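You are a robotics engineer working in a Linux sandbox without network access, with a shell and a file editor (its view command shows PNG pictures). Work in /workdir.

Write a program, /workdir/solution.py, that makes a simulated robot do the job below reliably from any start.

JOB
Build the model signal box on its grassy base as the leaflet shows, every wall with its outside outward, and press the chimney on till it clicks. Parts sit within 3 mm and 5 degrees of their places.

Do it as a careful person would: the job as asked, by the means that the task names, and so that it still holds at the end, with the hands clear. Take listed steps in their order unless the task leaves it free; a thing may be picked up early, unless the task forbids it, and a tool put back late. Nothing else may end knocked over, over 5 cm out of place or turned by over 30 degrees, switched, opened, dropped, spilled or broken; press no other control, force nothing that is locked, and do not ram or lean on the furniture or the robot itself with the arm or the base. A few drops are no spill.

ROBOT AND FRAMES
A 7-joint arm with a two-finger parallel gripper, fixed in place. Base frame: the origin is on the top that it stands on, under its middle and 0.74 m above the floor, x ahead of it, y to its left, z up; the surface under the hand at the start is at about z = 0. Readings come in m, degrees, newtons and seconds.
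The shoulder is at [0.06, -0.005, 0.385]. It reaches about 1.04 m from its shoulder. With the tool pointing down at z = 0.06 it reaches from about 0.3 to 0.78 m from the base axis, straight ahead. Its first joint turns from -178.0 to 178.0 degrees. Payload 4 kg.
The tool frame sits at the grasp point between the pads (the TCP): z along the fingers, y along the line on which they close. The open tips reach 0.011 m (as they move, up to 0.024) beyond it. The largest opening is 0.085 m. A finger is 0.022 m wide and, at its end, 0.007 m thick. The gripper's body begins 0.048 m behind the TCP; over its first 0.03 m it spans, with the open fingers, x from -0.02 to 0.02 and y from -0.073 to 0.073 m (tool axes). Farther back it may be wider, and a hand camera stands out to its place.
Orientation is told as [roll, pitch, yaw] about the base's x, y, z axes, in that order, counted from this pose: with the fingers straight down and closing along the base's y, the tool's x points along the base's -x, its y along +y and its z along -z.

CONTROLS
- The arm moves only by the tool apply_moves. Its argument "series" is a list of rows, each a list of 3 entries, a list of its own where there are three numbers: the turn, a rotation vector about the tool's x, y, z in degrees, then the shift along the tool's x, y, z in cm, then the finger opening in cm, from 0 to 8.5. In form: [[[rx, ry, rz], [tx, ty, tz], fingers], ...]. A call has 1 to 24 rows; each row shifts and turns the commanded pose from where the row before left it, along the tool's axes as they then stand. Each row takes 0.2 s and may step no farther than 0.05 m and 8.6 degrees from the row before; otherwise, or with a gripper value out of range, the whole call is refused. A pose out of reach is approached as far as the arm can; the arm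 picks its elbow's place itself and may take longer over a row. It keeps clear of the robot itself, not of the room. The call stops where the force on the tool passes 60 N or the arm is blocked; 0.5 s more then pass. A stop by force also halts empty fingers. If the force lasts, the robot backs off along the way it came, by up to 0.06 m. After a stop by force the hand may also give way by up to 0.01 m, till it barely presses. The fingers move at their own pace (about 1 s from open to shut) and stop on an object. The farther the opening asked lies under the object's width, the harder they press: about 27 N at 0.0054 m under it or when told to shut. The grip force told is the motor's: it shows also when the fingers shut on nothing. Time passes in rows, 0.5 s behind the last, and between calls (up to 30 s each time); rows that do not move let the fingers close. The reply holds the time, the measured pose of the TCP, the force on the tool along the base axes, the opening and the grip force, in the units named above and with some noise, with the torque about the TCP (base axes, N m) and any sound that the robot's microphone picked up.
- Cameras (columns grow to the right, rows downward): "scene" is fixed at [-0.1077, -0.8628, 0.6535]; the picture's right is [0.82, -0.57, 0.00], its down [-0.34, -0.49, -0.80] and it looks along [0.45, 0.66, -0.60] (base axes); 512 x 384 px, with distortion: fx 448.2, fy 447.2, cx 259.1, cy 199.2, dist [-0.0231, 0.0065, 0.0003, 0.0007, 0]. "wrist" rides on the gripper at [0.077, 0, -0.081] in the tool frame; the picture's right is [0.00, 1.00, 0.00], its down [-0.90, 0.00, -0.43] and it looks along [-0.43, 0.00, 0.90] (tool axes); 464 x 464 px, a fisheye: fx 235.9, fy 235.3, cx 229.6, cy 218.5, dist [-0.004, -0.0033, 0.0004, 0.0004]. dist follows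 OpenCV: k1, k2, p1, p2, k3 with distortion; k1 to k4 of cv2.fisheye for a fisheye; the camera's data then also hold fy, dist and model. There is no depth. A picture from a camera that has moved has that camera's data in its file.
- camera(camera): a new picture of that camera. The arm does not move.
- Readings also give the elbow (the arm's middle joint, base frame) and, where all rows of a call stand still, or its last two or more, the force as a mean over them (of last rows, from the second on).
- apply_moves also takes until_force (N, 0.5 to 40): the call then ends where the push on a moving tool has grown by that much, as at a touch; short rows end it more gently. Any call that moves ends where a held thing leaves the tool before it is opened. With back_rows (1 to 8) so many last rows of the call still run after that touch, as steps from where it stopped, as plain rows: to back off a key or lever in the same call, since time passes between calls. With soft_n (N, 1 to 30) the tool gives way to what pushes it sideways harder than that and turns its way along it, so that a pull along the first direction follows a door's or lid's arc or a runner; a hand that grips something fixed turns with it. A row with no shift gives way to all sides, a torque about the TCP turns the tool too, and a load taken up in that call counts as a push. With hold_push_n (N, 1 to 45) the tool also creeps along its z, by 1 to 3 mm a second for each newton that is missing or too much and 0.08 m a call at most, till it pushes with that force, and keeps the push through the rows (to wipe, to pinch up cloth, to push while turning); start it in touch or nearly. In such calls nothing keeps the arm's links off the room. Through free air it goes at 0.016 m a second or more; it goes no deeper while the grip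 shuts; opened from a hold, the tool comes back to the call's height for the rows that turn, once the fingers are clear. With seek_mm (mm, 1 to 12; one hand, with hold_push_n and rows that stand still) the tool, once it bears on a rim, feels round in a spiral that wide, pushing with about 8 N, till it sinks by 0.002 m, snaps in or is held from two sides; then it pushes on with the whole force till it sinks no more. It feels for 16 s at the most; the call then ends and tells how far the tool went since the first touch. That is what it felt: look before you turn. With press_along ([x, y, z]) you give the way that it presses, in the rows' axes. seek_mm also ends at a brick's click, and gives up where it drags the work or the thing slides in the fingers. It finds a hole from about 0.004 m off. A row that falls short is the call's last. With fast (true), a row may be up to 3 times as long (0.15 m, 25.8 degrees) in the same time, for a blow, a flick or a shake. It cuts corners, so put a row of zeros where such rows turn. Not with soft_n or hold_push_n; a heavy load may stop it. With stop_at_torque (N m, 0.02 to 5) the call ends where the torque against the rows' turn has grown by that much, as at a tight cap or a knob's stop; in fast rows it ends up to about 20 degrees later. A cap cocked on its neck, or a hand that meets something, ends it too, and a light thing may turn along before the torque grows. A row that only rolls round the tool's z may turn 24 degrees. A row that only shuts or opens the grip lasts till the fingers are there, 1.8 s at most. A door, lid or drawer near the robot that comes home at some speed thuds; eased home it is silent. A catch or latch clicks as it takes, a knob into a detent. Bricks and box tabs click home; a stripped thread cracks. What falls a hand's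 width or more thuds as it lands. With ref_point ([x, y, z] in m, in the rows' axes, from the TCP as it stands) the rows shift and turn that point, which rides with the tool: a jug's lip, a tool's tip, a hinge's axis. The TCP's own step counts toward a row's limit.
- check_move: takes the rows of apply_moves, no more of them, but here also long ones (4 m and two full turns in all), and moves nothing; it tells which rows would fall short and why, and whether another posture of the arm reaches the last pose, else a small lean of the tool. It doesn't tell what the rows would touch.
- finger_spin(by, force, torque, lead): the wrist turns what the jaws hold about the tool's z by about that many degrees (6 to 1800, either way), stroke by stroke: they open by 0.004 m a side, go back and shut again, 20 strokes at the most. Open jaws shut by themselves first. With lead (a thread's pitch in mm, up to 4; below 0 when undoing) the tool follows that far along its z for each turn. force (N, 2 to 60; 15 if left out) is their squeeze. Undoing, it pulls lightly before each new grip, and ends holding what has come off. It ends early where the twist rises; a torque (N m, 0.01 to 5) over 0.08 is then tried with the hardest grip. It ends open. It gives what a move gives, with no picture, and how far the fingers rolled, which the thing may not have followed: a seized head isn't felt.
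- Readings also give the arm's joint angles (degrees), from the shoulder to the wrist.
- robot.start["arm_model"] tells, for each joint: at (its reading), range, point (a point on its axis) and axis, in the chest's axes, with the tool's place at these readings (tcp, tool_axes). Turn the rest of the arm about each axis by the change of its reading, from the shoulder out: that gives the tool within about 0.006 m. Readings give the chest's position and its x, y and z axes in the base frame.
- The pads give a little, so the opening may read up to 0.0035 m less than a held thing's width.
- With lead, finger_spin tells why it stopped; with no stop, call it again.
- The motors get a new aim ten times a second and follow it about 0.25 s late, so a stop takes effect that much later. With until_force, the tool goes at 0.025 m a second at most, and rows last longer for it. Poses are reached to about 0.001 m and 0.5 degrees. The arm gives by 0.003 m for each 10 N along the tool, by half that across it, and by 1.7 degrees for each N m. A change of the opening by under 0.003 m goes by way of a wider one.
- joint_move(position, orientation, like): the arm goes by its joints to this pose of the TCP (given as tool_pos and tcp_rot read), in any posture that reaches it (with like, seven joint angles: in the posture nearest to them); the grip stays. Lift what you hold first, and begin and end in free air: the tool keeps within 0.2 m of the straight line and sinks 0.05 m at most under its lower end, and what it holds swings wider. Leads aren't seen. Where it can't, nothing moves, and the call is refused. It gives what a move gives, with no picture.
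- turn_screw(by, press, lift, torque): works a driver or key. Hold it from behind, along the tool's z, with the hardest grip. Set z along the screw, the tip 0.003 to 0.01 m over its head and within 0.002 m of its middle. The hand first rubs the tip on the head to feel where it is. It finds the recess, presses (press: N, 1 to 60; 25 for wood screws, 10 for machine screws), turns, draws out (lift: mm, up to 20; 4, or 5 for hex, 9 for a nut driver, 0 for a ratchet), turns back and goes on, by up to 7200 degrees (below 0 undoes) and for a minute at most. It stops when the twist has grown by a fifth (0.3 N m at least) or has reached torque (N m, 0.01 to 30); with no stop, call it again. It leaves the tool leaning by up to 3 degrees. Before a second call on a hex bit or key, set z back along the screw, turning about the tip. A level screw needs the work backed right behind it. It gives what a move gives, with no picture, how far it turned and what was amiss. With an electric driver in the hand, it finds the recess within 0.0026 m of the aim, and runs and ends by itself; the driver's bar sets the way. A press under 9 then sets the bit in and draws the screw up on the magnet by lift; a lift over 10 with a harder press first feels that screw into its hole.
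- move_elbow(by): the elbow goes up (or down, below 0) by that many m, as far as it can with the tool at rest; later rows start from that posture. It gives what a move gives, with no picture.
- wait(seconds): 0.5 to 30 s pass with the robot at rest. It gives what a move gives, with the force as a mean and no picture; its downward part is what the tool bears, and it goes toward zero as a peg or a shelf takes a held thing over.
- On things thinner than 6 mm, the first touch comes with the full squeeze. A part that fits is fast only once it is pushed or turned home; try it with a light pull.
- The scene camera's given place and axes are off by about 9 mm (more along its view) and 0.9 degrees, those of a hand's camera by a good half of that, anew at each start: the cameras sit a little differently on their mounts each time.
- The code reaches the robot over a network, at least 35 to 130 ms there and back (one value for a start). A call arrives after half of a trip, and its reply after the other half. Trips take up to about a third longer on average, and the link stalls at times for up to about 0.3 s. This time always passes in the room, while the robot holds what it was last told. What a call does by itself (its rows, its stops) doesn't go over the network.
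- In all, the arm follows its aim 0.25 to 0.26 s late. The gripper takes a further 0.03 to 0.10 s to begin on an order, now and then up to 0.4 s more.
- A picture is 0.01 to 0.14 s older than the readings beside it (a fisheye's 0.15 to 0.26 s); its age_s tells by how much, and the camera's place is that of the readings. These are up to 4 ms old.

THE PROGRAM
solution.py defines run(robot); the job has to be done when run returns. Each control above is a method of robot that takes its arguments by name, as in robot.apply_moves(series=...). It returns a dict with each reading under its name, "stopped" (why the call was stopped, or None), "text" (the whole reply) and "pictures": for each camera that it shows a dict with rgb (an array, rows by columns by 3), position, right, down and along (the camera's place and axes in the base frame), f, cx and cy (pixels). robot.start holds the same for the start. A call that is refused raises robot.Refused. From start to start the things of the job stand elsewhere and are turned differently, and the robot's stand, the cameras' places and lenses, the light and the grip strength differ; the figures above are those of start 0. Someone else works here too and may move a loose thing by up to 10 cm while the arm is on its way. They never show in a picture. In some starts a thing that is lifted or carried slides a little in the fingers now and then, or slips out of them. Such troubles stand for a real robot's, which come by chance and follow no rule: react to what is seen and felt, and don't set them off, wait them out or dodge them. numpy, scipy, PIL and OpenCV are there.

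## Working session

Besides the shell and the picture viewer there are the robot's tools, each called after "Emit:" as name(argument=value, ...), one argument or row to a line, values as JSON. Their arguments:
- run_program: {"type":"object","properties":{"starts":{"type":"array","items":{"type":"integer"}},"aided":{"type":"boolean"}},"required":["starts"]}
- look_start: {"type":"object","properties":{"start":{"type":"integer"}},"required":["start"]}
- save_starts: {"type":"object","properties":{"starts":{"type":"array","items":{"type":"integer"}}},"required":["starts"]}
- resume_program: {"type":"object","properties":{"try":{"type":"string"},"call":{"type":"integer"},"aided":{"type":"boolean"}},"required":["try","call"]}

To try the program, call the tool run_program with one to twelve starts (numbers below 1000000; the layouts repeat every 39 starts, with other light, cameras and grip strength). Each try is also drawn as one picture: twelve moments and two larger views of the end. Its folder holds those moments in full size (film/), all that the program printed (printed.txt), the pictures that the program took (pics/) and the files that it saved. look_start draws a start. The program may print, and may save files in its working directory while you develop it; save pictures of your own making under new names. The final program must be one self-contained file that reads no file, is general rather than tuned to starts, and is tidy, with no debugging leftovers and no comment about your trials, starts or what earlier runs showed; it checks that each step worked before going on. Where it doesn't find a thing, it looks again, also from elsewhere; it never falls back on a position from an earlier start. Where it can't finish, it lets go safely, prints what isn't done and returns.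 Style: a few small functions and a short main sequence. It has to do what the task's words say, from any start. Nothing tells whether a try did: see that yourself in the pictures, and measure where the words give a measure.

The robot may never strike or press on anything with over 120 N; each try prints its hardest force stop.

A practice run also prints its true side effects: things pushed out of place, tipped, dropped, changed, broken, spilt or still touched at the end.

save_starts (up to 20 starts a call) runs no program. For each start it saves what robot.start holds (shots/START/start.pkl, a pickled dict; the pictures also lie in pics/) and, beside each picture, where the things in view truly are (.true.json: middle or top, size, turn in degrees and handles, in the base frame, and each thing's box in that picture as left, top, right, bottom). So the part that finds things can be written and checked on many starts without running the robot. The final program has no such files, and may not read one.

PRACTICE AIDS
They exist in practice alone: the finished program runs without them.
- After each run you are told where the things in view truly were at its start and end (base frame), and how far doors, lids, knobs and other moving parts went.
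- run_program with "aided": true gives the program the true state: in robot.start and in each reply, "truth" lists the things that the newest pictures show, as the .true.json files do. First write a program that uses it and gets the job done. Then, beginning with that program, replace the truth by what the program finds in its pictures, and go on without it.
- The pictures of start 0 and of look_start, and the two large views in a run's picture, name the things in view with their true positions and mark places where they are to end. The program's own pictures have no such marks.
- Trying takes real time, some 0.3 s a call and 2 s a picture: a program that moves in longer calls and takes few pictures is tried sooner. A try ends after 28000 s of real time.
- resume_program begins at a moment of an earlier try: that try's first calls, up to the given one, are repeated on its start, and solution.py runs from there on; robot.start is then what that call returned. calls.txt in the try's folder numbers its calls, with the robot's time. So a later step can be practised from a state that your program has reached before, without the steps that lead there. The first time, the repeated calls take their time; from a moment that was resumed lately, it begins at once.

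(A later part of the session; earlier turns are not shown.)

```bash
cd /workdir; cat > base.py <<'E'
import numpy as np, cv2, pickle, json
from scipy.spatial.transform import Rotation as Rot
R0=np.diag([-1.,1,-1])
def rot_of(rpy): return Rot.from_euler('xyz',rpy,degrees=True).as_matrix()@R0
def rpy_of(R): return Rot.from_matrix(R@R0).as_euler('xyz',degrees=True)
def camR(p): return np.array([p['right'],p['down'],p['along']],float).T
def rays(p,uv):
    uv=np.asarray(uv,float).reshape(-1,1,2)
    K=np.array([[p['f'],0,p['cx']],[0,p['fy'],p['cy']],[0,0,1]])
    if p['model']=='fisheye': n=cv2.fisheye.undistortPoints(uv,K,np.array(p['dist'],float))
    else: n=cv2.undistortPoints(uv,K,np.array(p['dist'],float))
    d=np.c_[n.reshape(-1,2),np.ones(len(n))]@camR(p).T
    return d/np.linalg.norm(d,axis=1)[:,None]
def onplane(p,uv,z=0):
    d=rays(p,uv); o=np.array(p['position'])
    return o+d*((z-o[2])/d[:,2])[:,None]
def project(p,P):
    c=(np.asarray(P,float)-np.array(p['position']))@camR(p)
    k=p['dist']
    if p['model']=='fisheye':
        r=np.hypot(c[...,0],c[...,1])+1e-12; t=np.arctan2(r,c[...,2]); t2=t*t
        s=t*(1+t2*(k[0]+t2*(k[1]+t2*(k[2]+t2*k[3]))))/r
        x,y=c[...,0]*s,c[...,1]*s
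    else:
        a,b=c[...,0]/c[...,2],c[...,1]/c[...,2]; r2=a*a+b*b
        s=1+r2*(k[0]+r2*(k[1]+r2*k[4]))
        x=a*s+2*k[2]*a*b+k[3]*(r2+2*a*a); y=b*s+k[2]*(r2+2*b*b)+2*k[3]*a*b
    return np.stack([p['f']*x+p['cx'],p['fy']*y+p['cy']],-1)
def start(s): return pickle.load(open(f'/workdir/shots/{s}/start.pkl','rb'))
def truth(s): return {x['name']:x for x in json.load(open(f'/workdir/shots/{s}/pics/000_scene.true.json'))['things']}
E
python3 -c "
from base import *
p=start(0)['pictures']['scene']
print(onplane(p,[(238,160),(340,221),(392,195),(201,272),(278,366),(405,288)]))
d=rays(p,[(280,49),(403,103)]);o=p['position']
B=onplane(p,[(238,160),(340,221)])
for i in range(2):
    t=(B[i,1]-o[1])/d[i,1]; print(o+t*d[i])
for s in range(0,40):
    d=start(s); w=d['pictures']['wrist'];c=d['pictures']['scene']
    R=rot_of(d['tcp_rot'])
    print(s,d['tool_pos'],np.round(R.T@(w['position']-d['tool_pos']),4),np.round(R.T@w['along'],3),w['f'],w['cx'],w['cy'],c['position'],c['f'],d['arm_model']['point'][1],d['chest position'])
"
```

```text
[[ 0.44301818  0.03865161  0.        ]
 [ 0.4931869  -0.31703025  0.        ]
 [ 0.66826753 -0.31527976  0.        ]
 [ 0.15414032 -0.27809412  0.        ]
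 [ 0.15569562 -0.53479488  0.        ]
 [ 0.45718445 -0.53878591  0.        ]]
[0.57768853 0.03865161 0.28206766]
[ 0.63452838 -0.31703025  0.25464583]
0 [0.5198, -0.1977, 0.3326] [ 0.0772 -0.0003 -0.0815] [-0.43  -0.001  0.903] 235.9 229.6 218.5 [-0.1077 -0.8628  0.6535] 448.2 [0.0599, -0.0054, 0.0] [-0.0001, -0.0001, 0.3848]
1 [0.499, -0.1844, 0.3296] [ 0.0772  0.0001 -0.0815] [-0.43  -0.001  0.903] 235.9 229.6 218.5 [-0.0978 -0.9429  0.902 ] 514.2 [0.0601, -0.0054, 0.0] [0.0001, -0.0001, 0.3848]
2 [0.5216, 0.0943, 0.3289] [ 0.0765 -0.0001 -0.0818] [-0.432 -0.     0.902] 235.9 229.6 218.5 [-0.1126 -0.9091  0.6616] 401.3 [0.0579, -0.005, 0.0] [0.0001, -0.0002, 0.3847]
3 [0.5533, -0.1711, 0.2761] [ 0.0769 -0.0003 -0.0817] [-0.429  0.     0.903] 235.9 229.6 218.5 [-0.005  -0.8709  0.8217] 380.7 [0.0604, -0.0054, 0.0] [-0.0001, -0.0, 0.3848]
4 [0.4322, -0.3295, 0.2918] [ 0.0768  0.0003 -0.0816] [-0.43   0.     0.903] 235.9 229.6 218.5 [-0.1416 -0.6996  0.9443] 365.5 [0.0568, -0.0043, 0.0] [0.0001, 0.0001, 0.3848]
5 [0.1747, -0.4319, 0.3282] [ 0.0767 -0.0001 -0.0817] [-0.43  -0.001  0.903] 235.9 229.6 218.5 [-0.4349 -1.0939  0.9556] 514.2 [0.0548, -0.0015, 0.0] [0.0001, -0.0, 0.3848]
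6 [0.289, -0.4167, 0.2729] [ 0.0768 -0.0001 -0.0815] [-0.43  -0.     0.903] 235.9 229.6 218.5 [-0.0034  0.3793  0.9462] 345.6 [0.0554, -0.0027, 0.0] [-0.0001, 0.0, 0.3849]
7 [0.2502, -0.3721, 0.327] [ 0.0771  0.0001 -0.0816] [-0.431 -0.001  0.902] 235.9 229.6 218.5 [-0.3066 -0.9258  1.1292] 514.2 [0.0553, -0.0026, 0.0] [-0.0001, -0.0001, 0.3849]
8 [0.5159, -0.2566, 0.3074] [ 0.0769  0.0002 -0.0814] [-0.432 -0.     0.902] 235.9 229.6 218.5 [-0.1049 -0.5788  0.8883] 434.4 [0.0588, -0.0052, 0.0] [0.0001, 0.0002, 0.3849]
9 [0.482, -0.2544, 0.3532] [ 0.0767  0.0001 -0.0817] [-0.429 -0.001  0.904] 235.9 229.6 218.5 [-0.1622 -0.6739  0.9135] 430.1 [0.0583, -0.0051, 0.0] [-0.0, 0.0001, 0.3847]
10 [0.299, -0.3224, 0.2893] [ 0.0766 -0.0001 -0.0815] [-0.43  -0.001  0.903] 235.9 229.6 218.5 [-0.3055 -1.099   1.0534] 514.2 [0.0558, -0.0033, 0.0] [-0.0001, 0.0001, 0.3848]
11 [0.5429, -0.0168, 0.3061] [ 0.0768  0.0002 -0.0816] [-0.43   0.     0.903] 235.9 229.6 218.5 [-0.13   -0.5792  0.9229] 390.8 [0.0634, -0.0041, 0.0] [0.0001, 0.0001, 0.3848]
12 [0.5157, 0.0731, 0.3132] [ 0.0774  0.     -0.0816] [-0.43  -0.001  0.903] 235.9 229.6 218.5 [-0.0721 -0.7632  0.9238] 368.5 [0.0575, -0.0048, 0.0] [0.0002, 0.0001, 0.3847]
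13 [0.4361, -0.2617, 0.2719] [ 0.0767  0.0004 -0.0815] [-0.43   0.     0.903] 235.9 229.6 218.5 [-0.1136 -1.1643  0.8035] 514.2 [0.058, -0.005, 0.0] [0.0, -0.0001, 0.3846]
14 [0.2617, -0.4762, 0.2845] [ 0.0768 -0.0003 -0.0817] [-0.431  0.001  0.902] 235.9 229.6 218.5 [-0.1589 -0.8414  0.9027] 432.4 [0.0551, -0.0022, 0.0] [-0.0001, -0.0002, 0.3849]
15 [0.5063, -0.1294, 0.346] [ 0.0772 -0.0001 -0.0815] [-0.43  -0.     0.903] 235.9 229.6 218.5 [ 0.01   -0.7322  0.6954] 435.2 [0.0615, -0.0052, 0.0] [-0.0, 0.0001, 0.3849]
16 [0.5075, 0.126, 0.272] [ 0.0769 -0.0001 -0.0816] [-0.43   0.001  0.903] 235.9 229.6 218.5 [-0.1666 -0.7248  0.8993] 410.8 [0.0589, -0.0053, 0.0] [-0.0001, 0.0001, 0.3848]
17 [0.4731, -0.2675, 0.3221] [ 0.0768  0.0001 -0.0815] [-0.43   0.     0.903] 235.9 229.6 218.5 [-0.0812  0.5309  0.9823] 368.5 [0.0583, -0.0051, 0.0] [-0.0, 0.0001, 0.3848]
18 [0.5437, -0.206, 0.3042] [ 0.0767 -0.0002 -0.0817] [-0.431 -0.001  0.902] 235.9 229.6 218.5 [-0.1696 -0.6208  0.9026] 363.4 [0.0599, -0.0054, 0.0] [-0.0, 0.0001, 0.3849]
19 [0.4435, -0.3501, 0.2514] [ 0.0765  0.     -0.0814] [-0.431  0.     0.902] 235.9 229.6 218.5 [-0.0726 -0.6581  0.9867] 453.7 [0.0566, -0.0042, 0.0] [0.0001, 0.0001, 0.3846]
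20 [0.2678, -0.3379, 0.3207] [ 0.0767  0.0001 -0.0817] [-0.43   0.001  0.903] 235.9 229.6 218.5 [-0.4401 -1.0655  0.9259] 514.2 [0.0556, -0.0031, 0.0] [-0.0, -0.0, 0.385]
21 [0.1228, -0.4429, 0.326] [ 0.0768 -0.0003 -0.0814] [-0.43   0.001  0.903] 235.9 229.6 218.5 [-0.6384 -1.7756  1.5493] 514.2 [0.0547, -0.001, 0.0] [-0.0, -0.0, 0.385]
22 [0.3681, -0.2564, 0.3081] [ 0.0767 -0.0004 -0.0816] [-0.43   0.001  0.903] 235.9 229.6 218.5 [-0.1874 -0.6254  0.8982] 412.5 [0.0572, -0.0046, 0.0] [-0.0002, -0.0, 0.3847]
23 [0.2889, -0.4597, 0.3314] [ 0.0765 -0.0003 -0.0818] [-0.431 -0.     0.902] 235.9 229.6 218.5 [-0.1689 -0.7846  0.914 ] 419.5 [0.0558, -0.0034, 0.0] [-0.0, -0.0001, 0.3848]
24 [0.5394, 0.0693, 0.3056] [ 0.0773 -0.     -0.0815] [-0.433 -0.001  0.902] 235.9 229.6 218.5 [-0.2974 -0.9921  1.1123] 492.1 [0.0577, -0.0049, 0.0] [-0.0, -0.0, 0.3847]
25 [0.2219, -0.3786, 0.2504] [ 0.0768  0.0002 -0.0816] [-0.43   0.001  0.903] 235.9 229.6 218.5 [-0.3414 -1.0553  0.8103] 514.2 [0.0552, -0.0024, 0.0] [0.0001, 0.0001, 0.3847]
26 [0.5417, -0.0422, 0.3448] [ 0.0768  0.     -0.0815] [-0.43   0.     0.903] 235.9 229.6 218.5 [-0.2188 -0.8815  0.7953] 431.9 [0.0623, -0.0049, 0.0] [0.0002, -0.0001, 0.3846]
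27 [0.3023, 0.3365, 0.3182] [ 0.0771  0.0002 -0.0818] [-0.431  0.     0.902] 235.9 229.6 218.5 [-0.4008 -0.9032  1.3502] 514.2 [0.064, -0.0036, 0.0] [0.0001, 0.0, 0.3848]
28 [0.4491, -0.2927, 0.3531] [ 0.0767 -0.0005 -0.0818] [-0.43  -0.001  0.903] 235.9 229.6 218.5 [-0.0516 -0.9389  0.7721] 407.7 [0.0577, -0.0049, 0.0] [0.0002, -0.0001, 0.3848]
29 [0.4686, -0.2757, 0.3535] [ 0.0772  0.0004 -0.0816] [-0.431 -0.     0.902] 235.9 229.6 218.5 [ 0.0264 -0.6608  0.8149] 424.5 [0.0582, -0.0051, 0.0] [-0.0, -0.0002, 0.385]
30 [0.2113, -0.468, 0.2934] [ 0.0771  0.0001 -0.082 ] [-0.43   0.001  0.903] 235.9 229.6 218.5 [-0.0126  0.4423  0.9139] 355.9 [0.0549, -0.0017, 0.0] [-0.0, -0.0001, 0.385]
31 [0.5618, -0.0693, 0.2678] [ 0.0769  0.     -0.0813] [-0.432 -0.     0.902] 235.9 229.6 218.5 [-0.1799 -0.5988  0.659 ] 451.6 [0.0618, -0.0051, 0.0] [0.0001, 0.0001, 0.3848]
32 [0.5375, -0.0815, 0.2788] [ 0.0769  0.0003 -0.0819] [-0.43  -0.001  0.903] 235.9 229.6 218.5 [-0.1991 -0.8002  0.8559] 434.0 [0.0617, -0.0051, 0.0] [-0.0001, -0.0001, 0.3848]
33 [0.3349, 0.3243, 0.2876] [ 0.0766 -0.0001 -0.0817] [-0.432 -0.001  0.902] 235.9 229.6 218.5 [-0.0449 -0.7598  0.6504] 435.4 [0.0637, -0.0039, 0.0] [0.0, -0.0001, 0.3847]
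34 [0.5519, -0.1235, 0.294] [ 0.0772  0.0001 -0.0814] [-0.432 -0.     0.902] 235.9 229.6 218.5 [-0.0273 -0.8162  0.8003] 403.3 [0.0613, -0.0052, 0.0] [-0.0001, -0.0001, 0.3848]
35 [0.4508, -0.3036, 0.353] [ 0.0773  0.0001 -0.0815] [-0.428  0.001  0.904] 235.9 229.6 218.5 [-0.0938 -0.9175  0.7667] 420.7 [0.0574, -0.0047, 0.0] [0.0, -0.0, 0.3847]
36 [0.4163, 0.1516, 0.2698] [ 0.0772  0.0001 -0.0817] [-0.431 -0.001  0.902] 235.9 229.6 218.5 [ 0.0321 -0.6255  0.9101] 422.8 [0.0595, -0.0053, 0.0] [0.0, -0.0001, 0.3849]
37 [0.4868, -0.3411, 0.3188] [ 0.0767  0.0004 -0.0817] [-0.429 -0.001  0.903] 235.9 229.6 218.5 [-0.0036 -0.852   0.7956] 383.0 [0.0573, -0.0046, 0.0] [-0.0001, 0.0002, 0.3847]
38 [0.5046, -0.0033, 0.3541] [ 0.0768  0.0001 -0.0818] [-0.429 -0.     0.903] 235.9 229.6 218.5 [-0.1826 -0.6825  0.8635] 340.8 [0.0563, -0.0039, 0.0] [-0.0, 0.0001, 0.3847]
39 [0.5278, -0.2234, 0.253] [ 0.0768 -0.0003 -0.0817] [-0.432 -0.     0.902] 235.9 229.6 218.5 [-0.0207 -0.6384  0.926 ] 379.0 [0.0593, -0.0053, 0.0] [0.0002, -0.0001, 0.3848]
```

```bash
cd /workdir; cat > arm.py <<'E'
class Arm:
    def __init__(s,robot):
        s.r=robot; s.last=robot.start
        s.p=np.array(s.last['tool_pos']); s.R=rot_of(s.last['tcp_rot']); s.w=min(8.5,s.last['gripper_width']*100)
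        s.n=0
    def rows(s,p,R,w,step=0.045,turn=8):
        rv=Rot.from_matrix(s.R.T@R).as_rotvec(); d=np.array(p)-s.p
        n=max(1,int(np.ceil(max(np.linalg.norm(d)/step,np.degrees(np.linalg.norm(rv))/turn))))
        out=[];Rc=s.R
        for i in range(n):
            out.append([list(np.degrees(rv/n)),list(Rc.T@d/n*100),w]); Rc=Rc@Rot.from_rotvec(rv/n).as_matrix()
        return out
    def go(s,p,R=None,w=None,step=0.045,**kw):
        R=s.R if R is None else R; s.w=s.w if w is None else w
        rows=s.rows(p,R,s.w,step)
        for i in range(0,len(rows),24):
            s.last=s.r.apply_moves(series=rows[i:i+24],**kw)
            if s.last['stopped']: print('STOP',s.last['text']); break
        s.p=np.array(s.last['tool_pos']); s.R=rot_of(s.last['tcp_rot'])
        print('go',np.round(p,4),'err',np.round((s.p-p)*1000,1),np.round(np.degrees(Rot.from_matrix(s.R@R.T).as_rotvec()),2),s.last['joint angles'],s.last['time'],list(s.last.get('pictures',{})))
        return s.last
    def pic(s,name,cam='wrist'):
        r=s.r.camera(camera=cam); p=dict(r['pictures'][cam]); p['tool_pos']=r['tool_pos']; p['tcp_rot']=r['tcp_rot']; p['truth']=r.get('truth'); p['width']=r['gripper_width']
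        pickle.dump(p,open(f'{name}.pkl','wb')); return p
CAM=np.array([0.077,0,-0.0816])
E
cat base.py arm.py > solution.py; cat >> solution.py <<'E'
def run(robot):
    a=Arm(robot)
    a.go([0.40,-0.15,0.33])
    R=rot_of([0,-32,0])
    al=R@np.array([-0.43,0,0.903])
    k=0
    for z,x in((0.19,0.56),(0.11,0.52),(0.06,0.495)):
        for y in(-0.02,-0.14,-0.26):
            if z<0.1: R=rot_of([0,-15,0]); al=R@np.array([-0.43,0,0.903])
            c=np.array([x,y,z])-al*0.18
            a.go(c-R@CAM,R); a.pic(f'leaf{k}'); k+=1
    print(a.last['text'])
    a.go([0.40,-0.15,0.30],rot_of([0,0,0]))
E
```

```text
(no output)
```

Emit:
run_program(
  starts=[0],
  aided=true,
)

```text
start 0: the program crashed; ended at 4 s after 3 calls; force stops 0; side effects: none; picture: runs/004_start0/film.png
truly, at the start (base frame, m): grassy kit base middle [0.302, -0.117, 0.04], turned -86.0 degrees; windowed long brick wall middle [0.311, 0.236, 0.034], turned -90.0 degrees; plain long brick wall middle [0.363, 0.236, 0.034], turned -90.0 degrees; plain short brick wall middle [0.311, 0.1, 0.034], turned -90.0 degrees; brick door wall middle [0.363, 0.1, 0.034], turned -90.0 degrees; long glazed wall middle [0.207, 0.236, 0.031], turned -90.0 degrees; long boarded wall middle [0.259, 0.236, 0.031], turned -90.0 degrees; boarded door wall middle [0.207, 0.1, 0.031], turned -90.0 degrees; short glazed wall middle [0.259, 0.1, 0.031], turned -90.0 degrees; locking frame middle [0.367, -0.54, 0.019], turned -65.0 degrees; cabin floor middle [0.252, -0.37, 0.041], turned -90.0 degrees; lever frame middle [0.463, -0.545, 0.014], turned 89.0 degrees; round stove middle [0.281, -0.56, 0.018], turned -138.0 degrees; slate roof middle [0.393, -0.375, 0.03], turned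 -90.0 degrees; brick staircase middle [0.071, -0.441, 0.031], turned 43.0 degrees; brick chimney middle [0.084, -0.331, 0.018], turned 61.0 degrees
truly, at the end (base frame, m): grassy kit base middle [0.302, -0.117, 0.04], turned -86.0 degrees; windowed long brick wall middle [0.311, 0.236, 0.034], turned -90.0 degrees; plain long brick wall middle [0.363, 0.236, 0.034], turned -90.0 degrees; plain short brick wall middle [0.311, 0.1, 0.034], turned -90.0 degrees; brick door wall middle [0.363, 0.1, 0.034], turned -90.0 degrees; long glazed wall middle [0.207, 0.236, 0.031], turned -90.0 degrees; long boarded wall middle [0.259, 0.236, 0.031], turned -90.0 degrees; boarded door wall middle [0.207, 0.1, 0.031], turned -90.0 degrees; short glazed wall middle [0.259, 0.1, 0.031], turned -90.0 degrees; locking frame middle [0.367, -0.54, 0.019], turned -65.0 degrees; cabin floor middle [0.252, -0.37, 0.041], turned -90.0 degrees; lever frame middle [0.463, -0.545, 0.014], turned 89.0 degrees; round stove middle [0.281, -0.56, 0.018], turned -138.0 degrees; slate roof middle [0.393, -0.375, 0.03], turned -90.0 degrees; brick staircase middle [0.071, -0.441, 0.031], turned 43.0 degrees; brick chimney middle [0.084, -0.331, 0.018], turned 61.0 degrees
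go [ 0.4  -0.15  0.33] err [-0.2  0.5 -0.4] [ 0.  -0.3  0. ] [8.7, 15.1, 41.0, 107.5, -11.4, 61.2, -143.2] 1.2 []
go [ 0.5168 -0.02    0.2584] err [-0.7 -0.8  0.6] [-0.17  0.3  -0.01] [-5.5, 17.2, -1.7, 130.2, -57.9, 1.8, -118.4] 3.6 []
Traceback (most recent call last):
  File "solution.py", line 66, in run
    a.go(c-R@CAM,R); a.pic(f'leaf{k}'); k+=1
                     ~~~~~^^^^^^^^^^^^
  File "solution.py", line 53, in pic
    r=s.r.camera(camera=cam); p=dict(r['pictures'][cam]); p['tool_pos']=r['tool_pos']; p['tcp_rot']=r['tcp_rot']; p['truth']=r.get('truth'); p['width']=r['gripper_width']
                                                                        ~^^^^^^^^^^^^
KeyError: 'tool_pos'
```

```bash
cd /workdir; sed -i "s/p\['tool_pos'\]=r\['tool_pos'\]; p\['tcp_rot'\]=r\['tcp_rot'\]; p\['truth'\]=r.get('truth'); p\['width'\]=r\['gripper_width'\]/p['tool_pos']=s.last['tool_pos']; p['tcp_rot']=s.last['tcp_rot']; p['truth']=r.get('truth'); p['width']=s.last['gripper_width']; s.n or print(list(r),r['text']); s.n+=1/" arm.py solution.py; ls -R runs/004_start0; cat runs/004_start0/calls.txt
```

```text
runs/004_start0:
calls.txt
film
film.png
pics
printed.txt
solution.py

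runs/004_start0/film:
00_0s.png
01_0s.png
02_0s.png
03_0s.png
04_0s.png
05_0s.png
06_4s.png
07_4s.png
08_4s.png
09_4s.png
10_4s.png
11_4s.png

runs/004_start0/pics:
000_scene.json
000_scene.png
000_wrist.json
000_wrist.png
003_wrist.json
003_wrist.png
1 1.2 s apply_moves
2 3.6 s apply_moves
3 3.7 s camera
```

Emit:
run_program(
  starts=[0],
  aided=true,
)

```text
start 0: the program ran to its end; ended at 24 s after 20 calls; force stops 0; side effects: none; picture: runs/005_start0/film.png
truly, at the start (base frame, m): grassy kit base middle [0.302, -0.117, 0.04], turned -86.0 degrees; windowed long brick wall middle [0.311, 0.236, 0.034], turned -90.0 degrees; plain long brick wall middle [0.363, 0.236, 0.034], turned -90.0 degrees; plain short brick wall middle [0.311, 0.1, 0.034], turned -90.0 degrees; brick door wall middle [0.363, 0.1, 0.034], turned -90.0 degrees; long glazed wall middle [0.207, 0.236, 0.031], turned -90.0 degrees; long boarded wall middle [0.259, 0.236, 0.031], turned -90.0 degrees; boarded door wall middle [0.207, 0.1, 0.031], turned -90.0 degrees; short glazed wall middle [0.259, 0.1, 0.031], turned -90.0 degrees; locking frame middle [0.367, -0.54, 0.019], turned -65.0 degrees; cabin floor middle [0.252, -0.37, 0.041], turned -90.0 degrees; lever frame middle [0.463, -0.545, 0.014], turned 89.0 degrees; round stove middle [0.281, -0.56, 0.018], turned -138.0 degrees; slate roof middle [0.393, -0.375, 0.03], turned -90.0 degrees; brick staircase middle [0.071, -0.441, 0.031], turned 43.0 degrees; brick chimney middle [0.084, -0.331, 0.018], turned 61.0 degrees
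truly, at the end (base frame, m): grassy kit base middle [0.302, -0.117, 0.04], turned -86.0 degrees; windowed long brick wall middle [0.311, 0.236, 0.034], turned -90.0 degrees; plain long brick wall middle [0.363, 0.236, 0.034], turned -90.0 degrees; plain short brick wall middle [0.311, 0.1, 0.034], turned -90.0 degrees; brick door wall middle [0.363, 0.1, 0.034], turned -90.0 degrees; long glazed wall middle [0.207, 0.236, 0.031], turned -90.0 degrees; long boarded wall middle [0.259, 0.236, 0.031], turned -90.0 degrees; boarded door wall middle [0.207, 0.1, 0.031], turned -90.0 degrees; short glazed wall middle [0.259, 0.1, 0.031], turned -90.0 degrees; locking frame middle [0.367, -0.54, 0.019], turned -65.0 degrees; cabin floor middle [0.252, -0.37, 0.041], turned -90.0 degrees; lever frame middle [0.463, -0.545, 0.014], turned 89.0 degrees; round stove middle [0.281, -0.56, 0.018], turned -138.0 degrees; slate roof middle [0.393, -0.375, 0.03], turned -90.0 degrees; brick staircase middle [0.071, -0.441, 0.031], turned 43.0 degrees; brick chimney middle [0.084, -0.331, 0.018], turned 61.0 degrees
go [ 0.4  -0.15  0.33] err [-0.2  0.5 -0.4] [ 0.  -0.3  0. ] [8.7, 15.1, 41.0, 107.5, -11.4, 61.2, -143.2] 1.2 []
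go [ 0.5168 -0.02    0.2584] err [-0.7 -0.8  0.6] [-0.17  0.3  -0.01] [-5.5, 17.2, -1.7, 130.2, -57.9, 1.8, -118.4] 3.6 []
['stopped', 'text', 'taken', 'truth', 'pictures'] taken
go [ 0.5168 -0.14    0.2584] err [ 0.4  0.7 -0.8] [ 0.17 -0.   -0.09] [-35.5, 21.2, -12.5, 124.7, -58.5, 10.0, -99.2] 5.8 []
go [ 0.5168 -0.26    0.2584] err [-0.8 -0.1 -1.4] [0.34 0.1  0.01] [-45.4, 27.0, -4.6, 113.0, -51.6, 24.1, -93.4] 7.1 []
go [ 0.4768 -0.02    0.1784] err [ 0.2 -0.8 -1.8] [-0.25 -0.    0.04] [-46.0, 48.1, -60.7, 140.7, -55.1, -45.1, -112.9] 10.3 []
go [ 0.4768 -0.14    0.1784] err [0.3 2.6 1.2] [-0.34 -0.    0.09] [-66.5, 44.9, -54.5, 134.7, -51.2, -25.0, -94.9] 12.4 []
go [ 0.4768 -0.26    0.1784] err [ 0.  -1.1 -0.4] [ 0.25 -0.3   0.16] [-71.8, 41.4, -36.0, 121.2, -50.8, 0.9, -81.4] 13.7 []
go [ 0.4737 -0.02    0.1381] err [ 1.5 -1.2  0.5] [-0.1   0.   -0.13] [-20.1, 36.2, -22.3, 126.8, -107.0, -12.7, -67.7] 17.5 []
go [ 0.4737 -0.14    0.1381] err [-1.2  0.7 -0.8] [-0.1   0.   -0.13] [-46.7, 40.9, -33.8, 122.0, -115.0, -17.4, -39.4] 19.6 []
go [ 0.4737 -0.26    0.1381] err [ 0.6 -0.5  0. ] [0.19 0.1  0.05] [-67.7, 50.0, -46.1, 109.5, -123.7, -29.6, -11.9] 21.1 []
time: 21.1
tool_pos: [0.4743, -0.2605, 0.1381]
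tcp_rot: [0.2, -14.9, 0.0]
ft_force: [-0.4, -1.0, 0.7]
torque: [0.01, 0.01, 0.02]
gripper_width: 0.0851
gripper_force: 0.0
joint angles: [-67.7, 50.0, -46.1, 109.5, -123.7, -29.6, -11.9]
elbow: [0.1755, -0.2986, 0.663]
joints allow a turn about the tool's z of: [200.0, -200.0]
chest position: [-0.0001, -0.0001, 0.3848]
chest axes: [[1.0, -0.0001, 0.0], [0.0001, 1.0, 0.0], [0.0, 0.0, 1.0]]
go [ 0.4  -0.15  0.3 ] err [-0.3 -1.1  0.9] [-0.2 -0.1 -0. ] [-69.4, 29.4, -64.9, 107.9, -149.6, -62.1, -7.7] 23.6 []
```

View /workdir/pics/a.png

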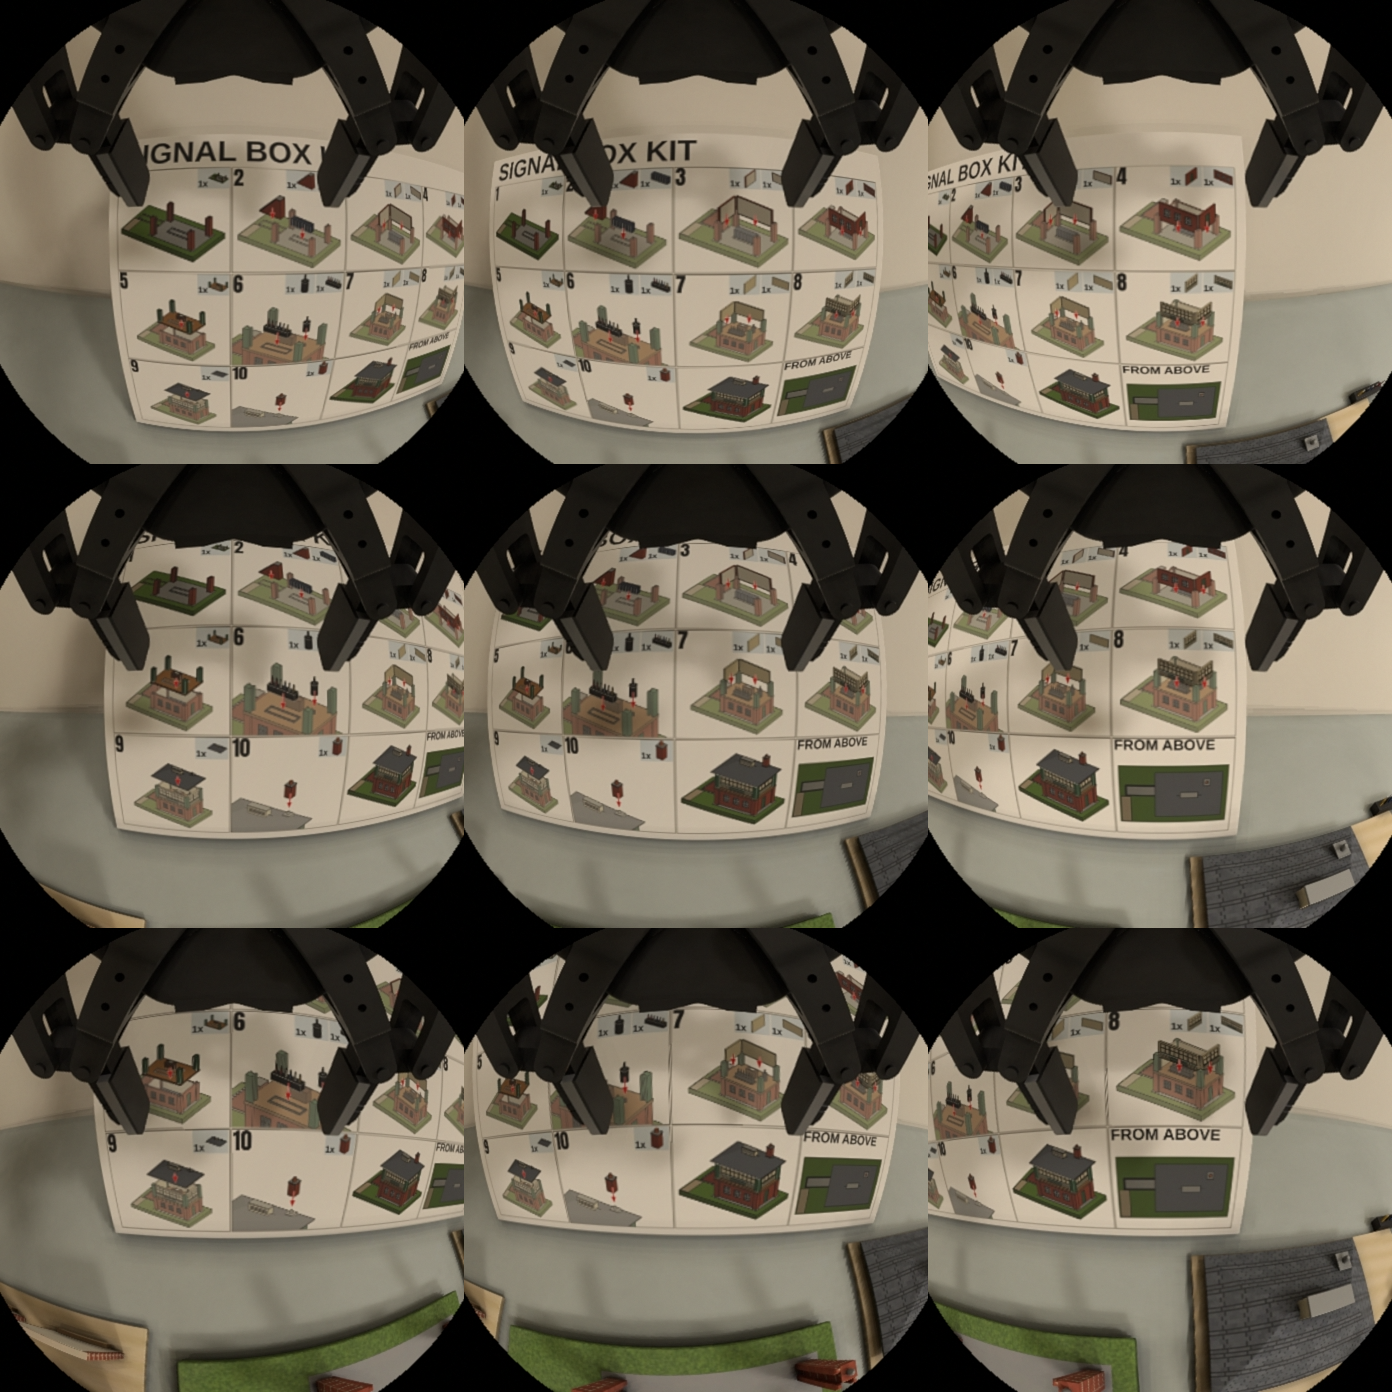

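```bash
cd /workdir; cat >> base.py <<'E'
def load(f): return pickle.load(open(f,'rb'))
def tri(obs):
    A=np.zeros((3,3));b=np.zeros(3)
    for p,uv in obs:
        d=rays(p,[uv])[0];M=np.eye(3)-np.outer(d,d);A+=M;b+=M@np.array(p['position'])
    return np.linalg.solve(A,b)
def rectify(p,o,ex,ey,w,h,res,interp=cv2.INTER_CUBIC):
    u,v=np.meshgrid(np.arange(int(w/res))*res-w/2,np.arange(int(h/res))*res-h/2)
    P=np.array(o)+u[...,None]*np.array(ex)+v[...,None]*np.array(ey)
    m=project(p,P).astype(np.float32)
    return cv2.remap(p['rgb'],m[...,0],m[...,1],interp)
def save(name,im): cv2.imwrite(f'/workdir/pics/{name}.png',np.ascontiguousarray(im[:,:,::-1]))
def grid(ims,n):
    ims=list(ims)
    while len(ims)%n: ims.append(np.zeros_like(ims[0]))
    return np.vstack([np.hstack(ims[i:i+n]) for i in range(0,len(ims),n)])
E
python3 -c "
from base import *
L=[load(f'runs/005_start0/leaf{k}.pkl') for k in range(9)]
def uv(k,x,y): return (L[k],(463-(x-464*(k%3)),463-(y-464*(k//3))))
print(tri([uv(0,138,424),uv(3,117,829),uv(6,116,1234),uv(4,499,810)]))
print(tri([uv(2,1228,427),uv(5,1237,834),uv(8,1240,1235),uv(4,869,817)]))
print(tri([uv(2,1241,135),uv(1,882,155)]))
print(tri([uv(1,673,272),uv(4,675,629),uv(2,1018,270),uv(0,348,272)]))
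print(tri([uv(1,675,369),uv(4,677,739),uv(7,673,1128),uv(0,333,366)]))
"
```

```text
[0.46016632 0.08552361 0.01349288]
[ 0.46754135 -0.33369531  0.00062164]
[ 0.60406087 -0.32696807  0.26885557]
[ 0.55680739 -0.1218153   0.16349776]
[ 0.50815826 -0.12037153  0.08875792]
```

```bash
cd /workdir; cat base.py arm.py > solution.py; cat >> solution.py <<'E'
def run(robot):
    a=Arm(robot)
    a.go([0.48,-0.15,0.33])
    R=rot_of([0,-55,0]); n=np.array([np.cos(np.radians(28)),0,-np.sin(np.radians(28))])
    k=0
    for z,x in((0.2,0.574),(0.125,0.533)):
        ys=[0.028,-0.072,-0.172,-0.272]
        for y in ys:
            c=np.array([x,y,z])-n*0.115
            a.go(c-R@CAM,R); a.pic(f'leaf{k}'); k+=1
        a.go(a.p-n*0.03)
    a.go([0.42,-0.15,0.25],rot_of([0,0,0]))
    robot.joint_move(position=[0.42,-0.15,0.25],orientation=[0,0,0],like=robot.start['joint angles']); a.p=np.array([0.42,-0.15,0.25]);a.R=rot_of([0,0,0])
    # survey
    k=0
    for x,y,z in [(0.3,-0.117,0.12),(0.3,-0.05,0.1),(0.36,-0.16,0.1),(0.26,-0.37,0.11),(0.32,-0.37,0.11),(0.4,-0.37,0.1),(0.46,-0.37,0.1),(0.4,-0.54,0.07),(0.48,-0.54,0.06),(0.3,-0.55,0.07),(0.1,-0.44,0.09),(0.11,-0.33,0.07)]:
        a.go([x,y,z]); a.pic(f'p{k}'); k+=1
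    a.go([0.3,-0.3,0.25])
E
```

```text
(no output)
```

Emit:
run_program(
  starts=[0],
)

```text
start 0: the program ran to its end; ended at 56 s after 46 calls; force stops 0; side effects: none; picture: runs/006_start0/film.png
truly, at the start (base frame, m): grassy kit base middle [0.302, -0.117, 0.04], turned -86.0 degrees; windowed long brick wall middle [0.311, 0.236, 0.034], turned -90.0 degrees; plain long brick wall middle [0.363, 0.236, 0.034], turned -90.0 degrees; plain short brick wall middle [0.311, 0.1, 0.034], turned -90.0 degrees; brick door wall middle [0.363, 0.1, 0.034], turned -90.0 degrees; long glazed wall middle [0.207, 0.236, 0.031], turned -90.0 degrees; long boarded wall middle [0.259, 0.236, 0.031], turned -90.0 degrees; boarded door wall middle [0.207, 0.1, 0.031], turned -90.0 degrees; short glazed wall middle [0.259, 0.1, 0.031], turned -90.0 degrees; locking frame middle [0.367, -0.54, 0.019], turned -65.0 degrees; cabin floor middle [0.252, -0.37, 0.041], turned -90.0 degrees; lever frame middle [0.463, -0.545, 0.014], turned 89.0 degrees; round stove middle [0.281, -0.56, 0.018], turned -138.0 degrees; slate roof middle [0.393, -0.375, 0.03], turned -90.0 degrees; brick staircase middle [0.071, -0.441, 0.031], turned 43.0 degrees; brick chimney middle [0.084, -0.331, 0.018], turned 61.0 degrees
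truly, at the end (base frame, m): grassy kit base middle [0.302, -0.117, 0.04], turned -86.0 degrees; windowed long brick wall middle [0.311, 0.236, 0.034], turned -90.0 degrees; plain long brick wall middle [0.363, 0.236, 0.034], turned -90.0 degrees; plain short brick wall middle [0.311, 0.1, 0.034], turned -90.0 degrees; brick door wall middle [0.363, 0.1, 0.034], turned -90.0 degrees; long glazed wall middle [0.207, 0.236, 0.031], turned -90.0 degrees; long boarded wall middle [0.259, 0.236, 0.031], turned -90.0 degrees; boarded door wall middle [0.207, 0.1, 0.031], turned -90.0 degrees; short glazed wall middle [0.259, 0.1, 0.031], turned -90.0 degrees; locking frame middle [0.367, -0.54, 0.019], turned -65.0 degrees; cabin floor middle [0.252, -0.37, 0.041], turned -90.0 degrees; lever frame middle [0.463, -0.545, 0.014], turned 89.0 degrees; round stove middle [0.281, -0.56, 0.018], turned -138.0 degrees; slate roof middle [0.393, -0.375, 0.03], turned -90.0 degrees; brick staircase middle [0.071, -0.441, 0.031], turned 43.0 degrees; brick chimney middle [0.084, -0.331, 0.018], turned 61.0 degrees
7.7, -142.7] 8.3 []
go [ 0.5835 -0.272   0.2703] err [ 0.5 -1.3 -0.2] [ 0.17 -0.   -0.05] [-81.3, 50.3, -54.9, 116.6, 12.3, -11.1, -139.4] 9.7 []
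go [ 0.5575 -0.2733  0.2842] err [ 0.2 -1.1  0.5] [-0.06  0.    0.02] [-86.8, 48.6, -58.5, 119.3, 12.7, -9.4, -139.0] 11.4 []
go [0.5425 0.028  0.1953] err [  3.3 -56.   16.8] [-0.06  0.3  -0.08] [-52.8, 86.9, -85.0, 145.0, -33.0, -88.7, -95.6] 14.9 []
go [ 0.5425 -0.072   0.1953] err [1.1 0.4 0.1] [0.29 0.   0.41] [-64.1, 90.0, -82.3, 143.7, -28.6, -78.5, -87.9] 16.1 []
go [ 0.5425 -0.172   0.1953] err [-0.8  0.3 -0.8] [ 0.06 -0.   -0.22] [-83.4, 87.4, -81.0, 135.8, -32.7, -55.0, -73.9] 18.2 []
go [ 0.5425 -0.272   0.1953] err [-0.1 -0.4  1.1] [ 0.06 -0.   -0.12] [-94.1, 80.8, -76.0, 122.9, -42.1, -30.8, -60.7] 19.6 []
go [ 0.5159 -0.2724  0.2105] err [-1.4 -0.6 -0.1] [ 0.   0.  -0.1] [-98.3, 77.9, -76.4, 126.1, -43.5, -28.7, -60.6] 21.3 []
go [ 0.42 -0.15  0.25] err [ 0.6  0.1 -0.4] [-0.2 -0.1  0.5] [-67.0, 43.3, -71.4, 109.3, -133.2, -63.5, -23.1] 24.0 []
go [ 0.3   -0.117  0.12 ] err [-0.2 -1.5 -0.9] [-0.3 -0.   0.2] [-15.8, 32.6, 13.8, 140.4, -43.3, 10.5, -109.4] 35.3 []
go [ 0.3  -0.05  0.1 ] err [-0.3  0.6  1.2] [ 0.1  0.1 -0. ] [-12.2, 36.1, -0.8, 144.5, -53.9, -0.9, -114.3] 36.6 []
go [ 0.36 -0.16  0.1 ] err [-0.7 -0.4 -1.3] [ 0.2  0.1 -0. ] [-14.4, 39.7, 19.1, 127.6, -40.4, 18.7, -111.5] 38.0 []
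go [ 0.26 -0.37  0.11] err [0.6 2.4 0.1] [-0.1 -0.2 -0.3] [-45.4, 42.9, 23.4, 112.8, -31.9, 30.6, -89.0] 40.7 []
go [ 0.32 -0.37  0.11] err [-1.4 -1.9 -0.5] [0. 0. 0.] [-39.2, 45.5, 24.4, 106.0, -30.8, 35.1, -97.3] 42.6 []
go [ 0.4  -0.37  0.1 ] err [0.4 1.5 0.9] [0.  0.2 0. ] [-31.0, 50.7, 26.5, 95.8, -31.4, 41.1, -107.0] 43.8 []
go [ 0.46 -0.37  0.1 ] err [-0.4  1.   0.6] [0. 0. 0.] [-26.9, 54.6, 28.1, 86.2, -31.2, 47.2, -113.7] 44.9 []
go [ 0.4  -0.54  0.07] err [ 0.5 -1.1 -0.6] [ 0.3 -0.2 -0. ] [-46.7, 67.1, 26.9, 60.4, -29.3, 58.7, -105.9] 46.7 []
go [ 0.48 -0.54  0.06] err [ 0.5 -0.6 -0.2] [-0.3  0.2  0. ] [-43.4, 74.4, 28.2, 43.6, -29.3, 67.0, -116.1] 47.9 []
go [ 0.3  -0.55  0.07] err [0.5 0.6 0.1] [-0.  -0.3 -0.1] [-53.8, 62.5, 25.9, 72.4, -29.7, 51.6, -94.3] 49.8 []
go [ 0.1  -0.44  0.09] err [-0.7  0.  -1. ] [0.  0.1 0.1] [-71.5, 46.7, 20.1, 108.4, -30.0, 30.1, -68.0] 52.5 []
go [ 0.11 -0.33  0.07] err [-0.6  0.3  1.5] [-0.1  0.  -0.1] [-75.0, 43.1, 9.0, 129.0, -37.5, 10.1, -61.6] 53.9 []
go [ 0.3  -0.3   0.25] err [ 0.1 -0.5 -0.7] [0.  0.1 0. ] [-23.8, 24.4, 37.3, 112.7, -19.2, 49.0, -108.7] 55.9 []
```

```bash
cd /workdir; python3 -c "
from base import *
L=[load(f'runs/006_start0/leaf{k}.pkl') for k in range(8)]
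ims=[];k=0
s,c=np.sin(np.radians(28)),np.cos(np.radians(28))
for z,x in((0.2,0.574),(0.125,0.533)):
    for y in [0.028,-0.072,-0.172,-0.272]:
        ims.append(rectify(L[k],[x,y,z],[0,-1,0],[-s,0,-c],0.11,0.095,0.00016));k+=1
save('a',grid(ims[:4],2));save('b',grid(ims[4:],2))
L=[load(f'runs/006_start0/p{k}.pkl')['rgb'] for k in range(12)]
save('c',grid([l[:340] for l in L],3))
"
```

```text
(no output)
```

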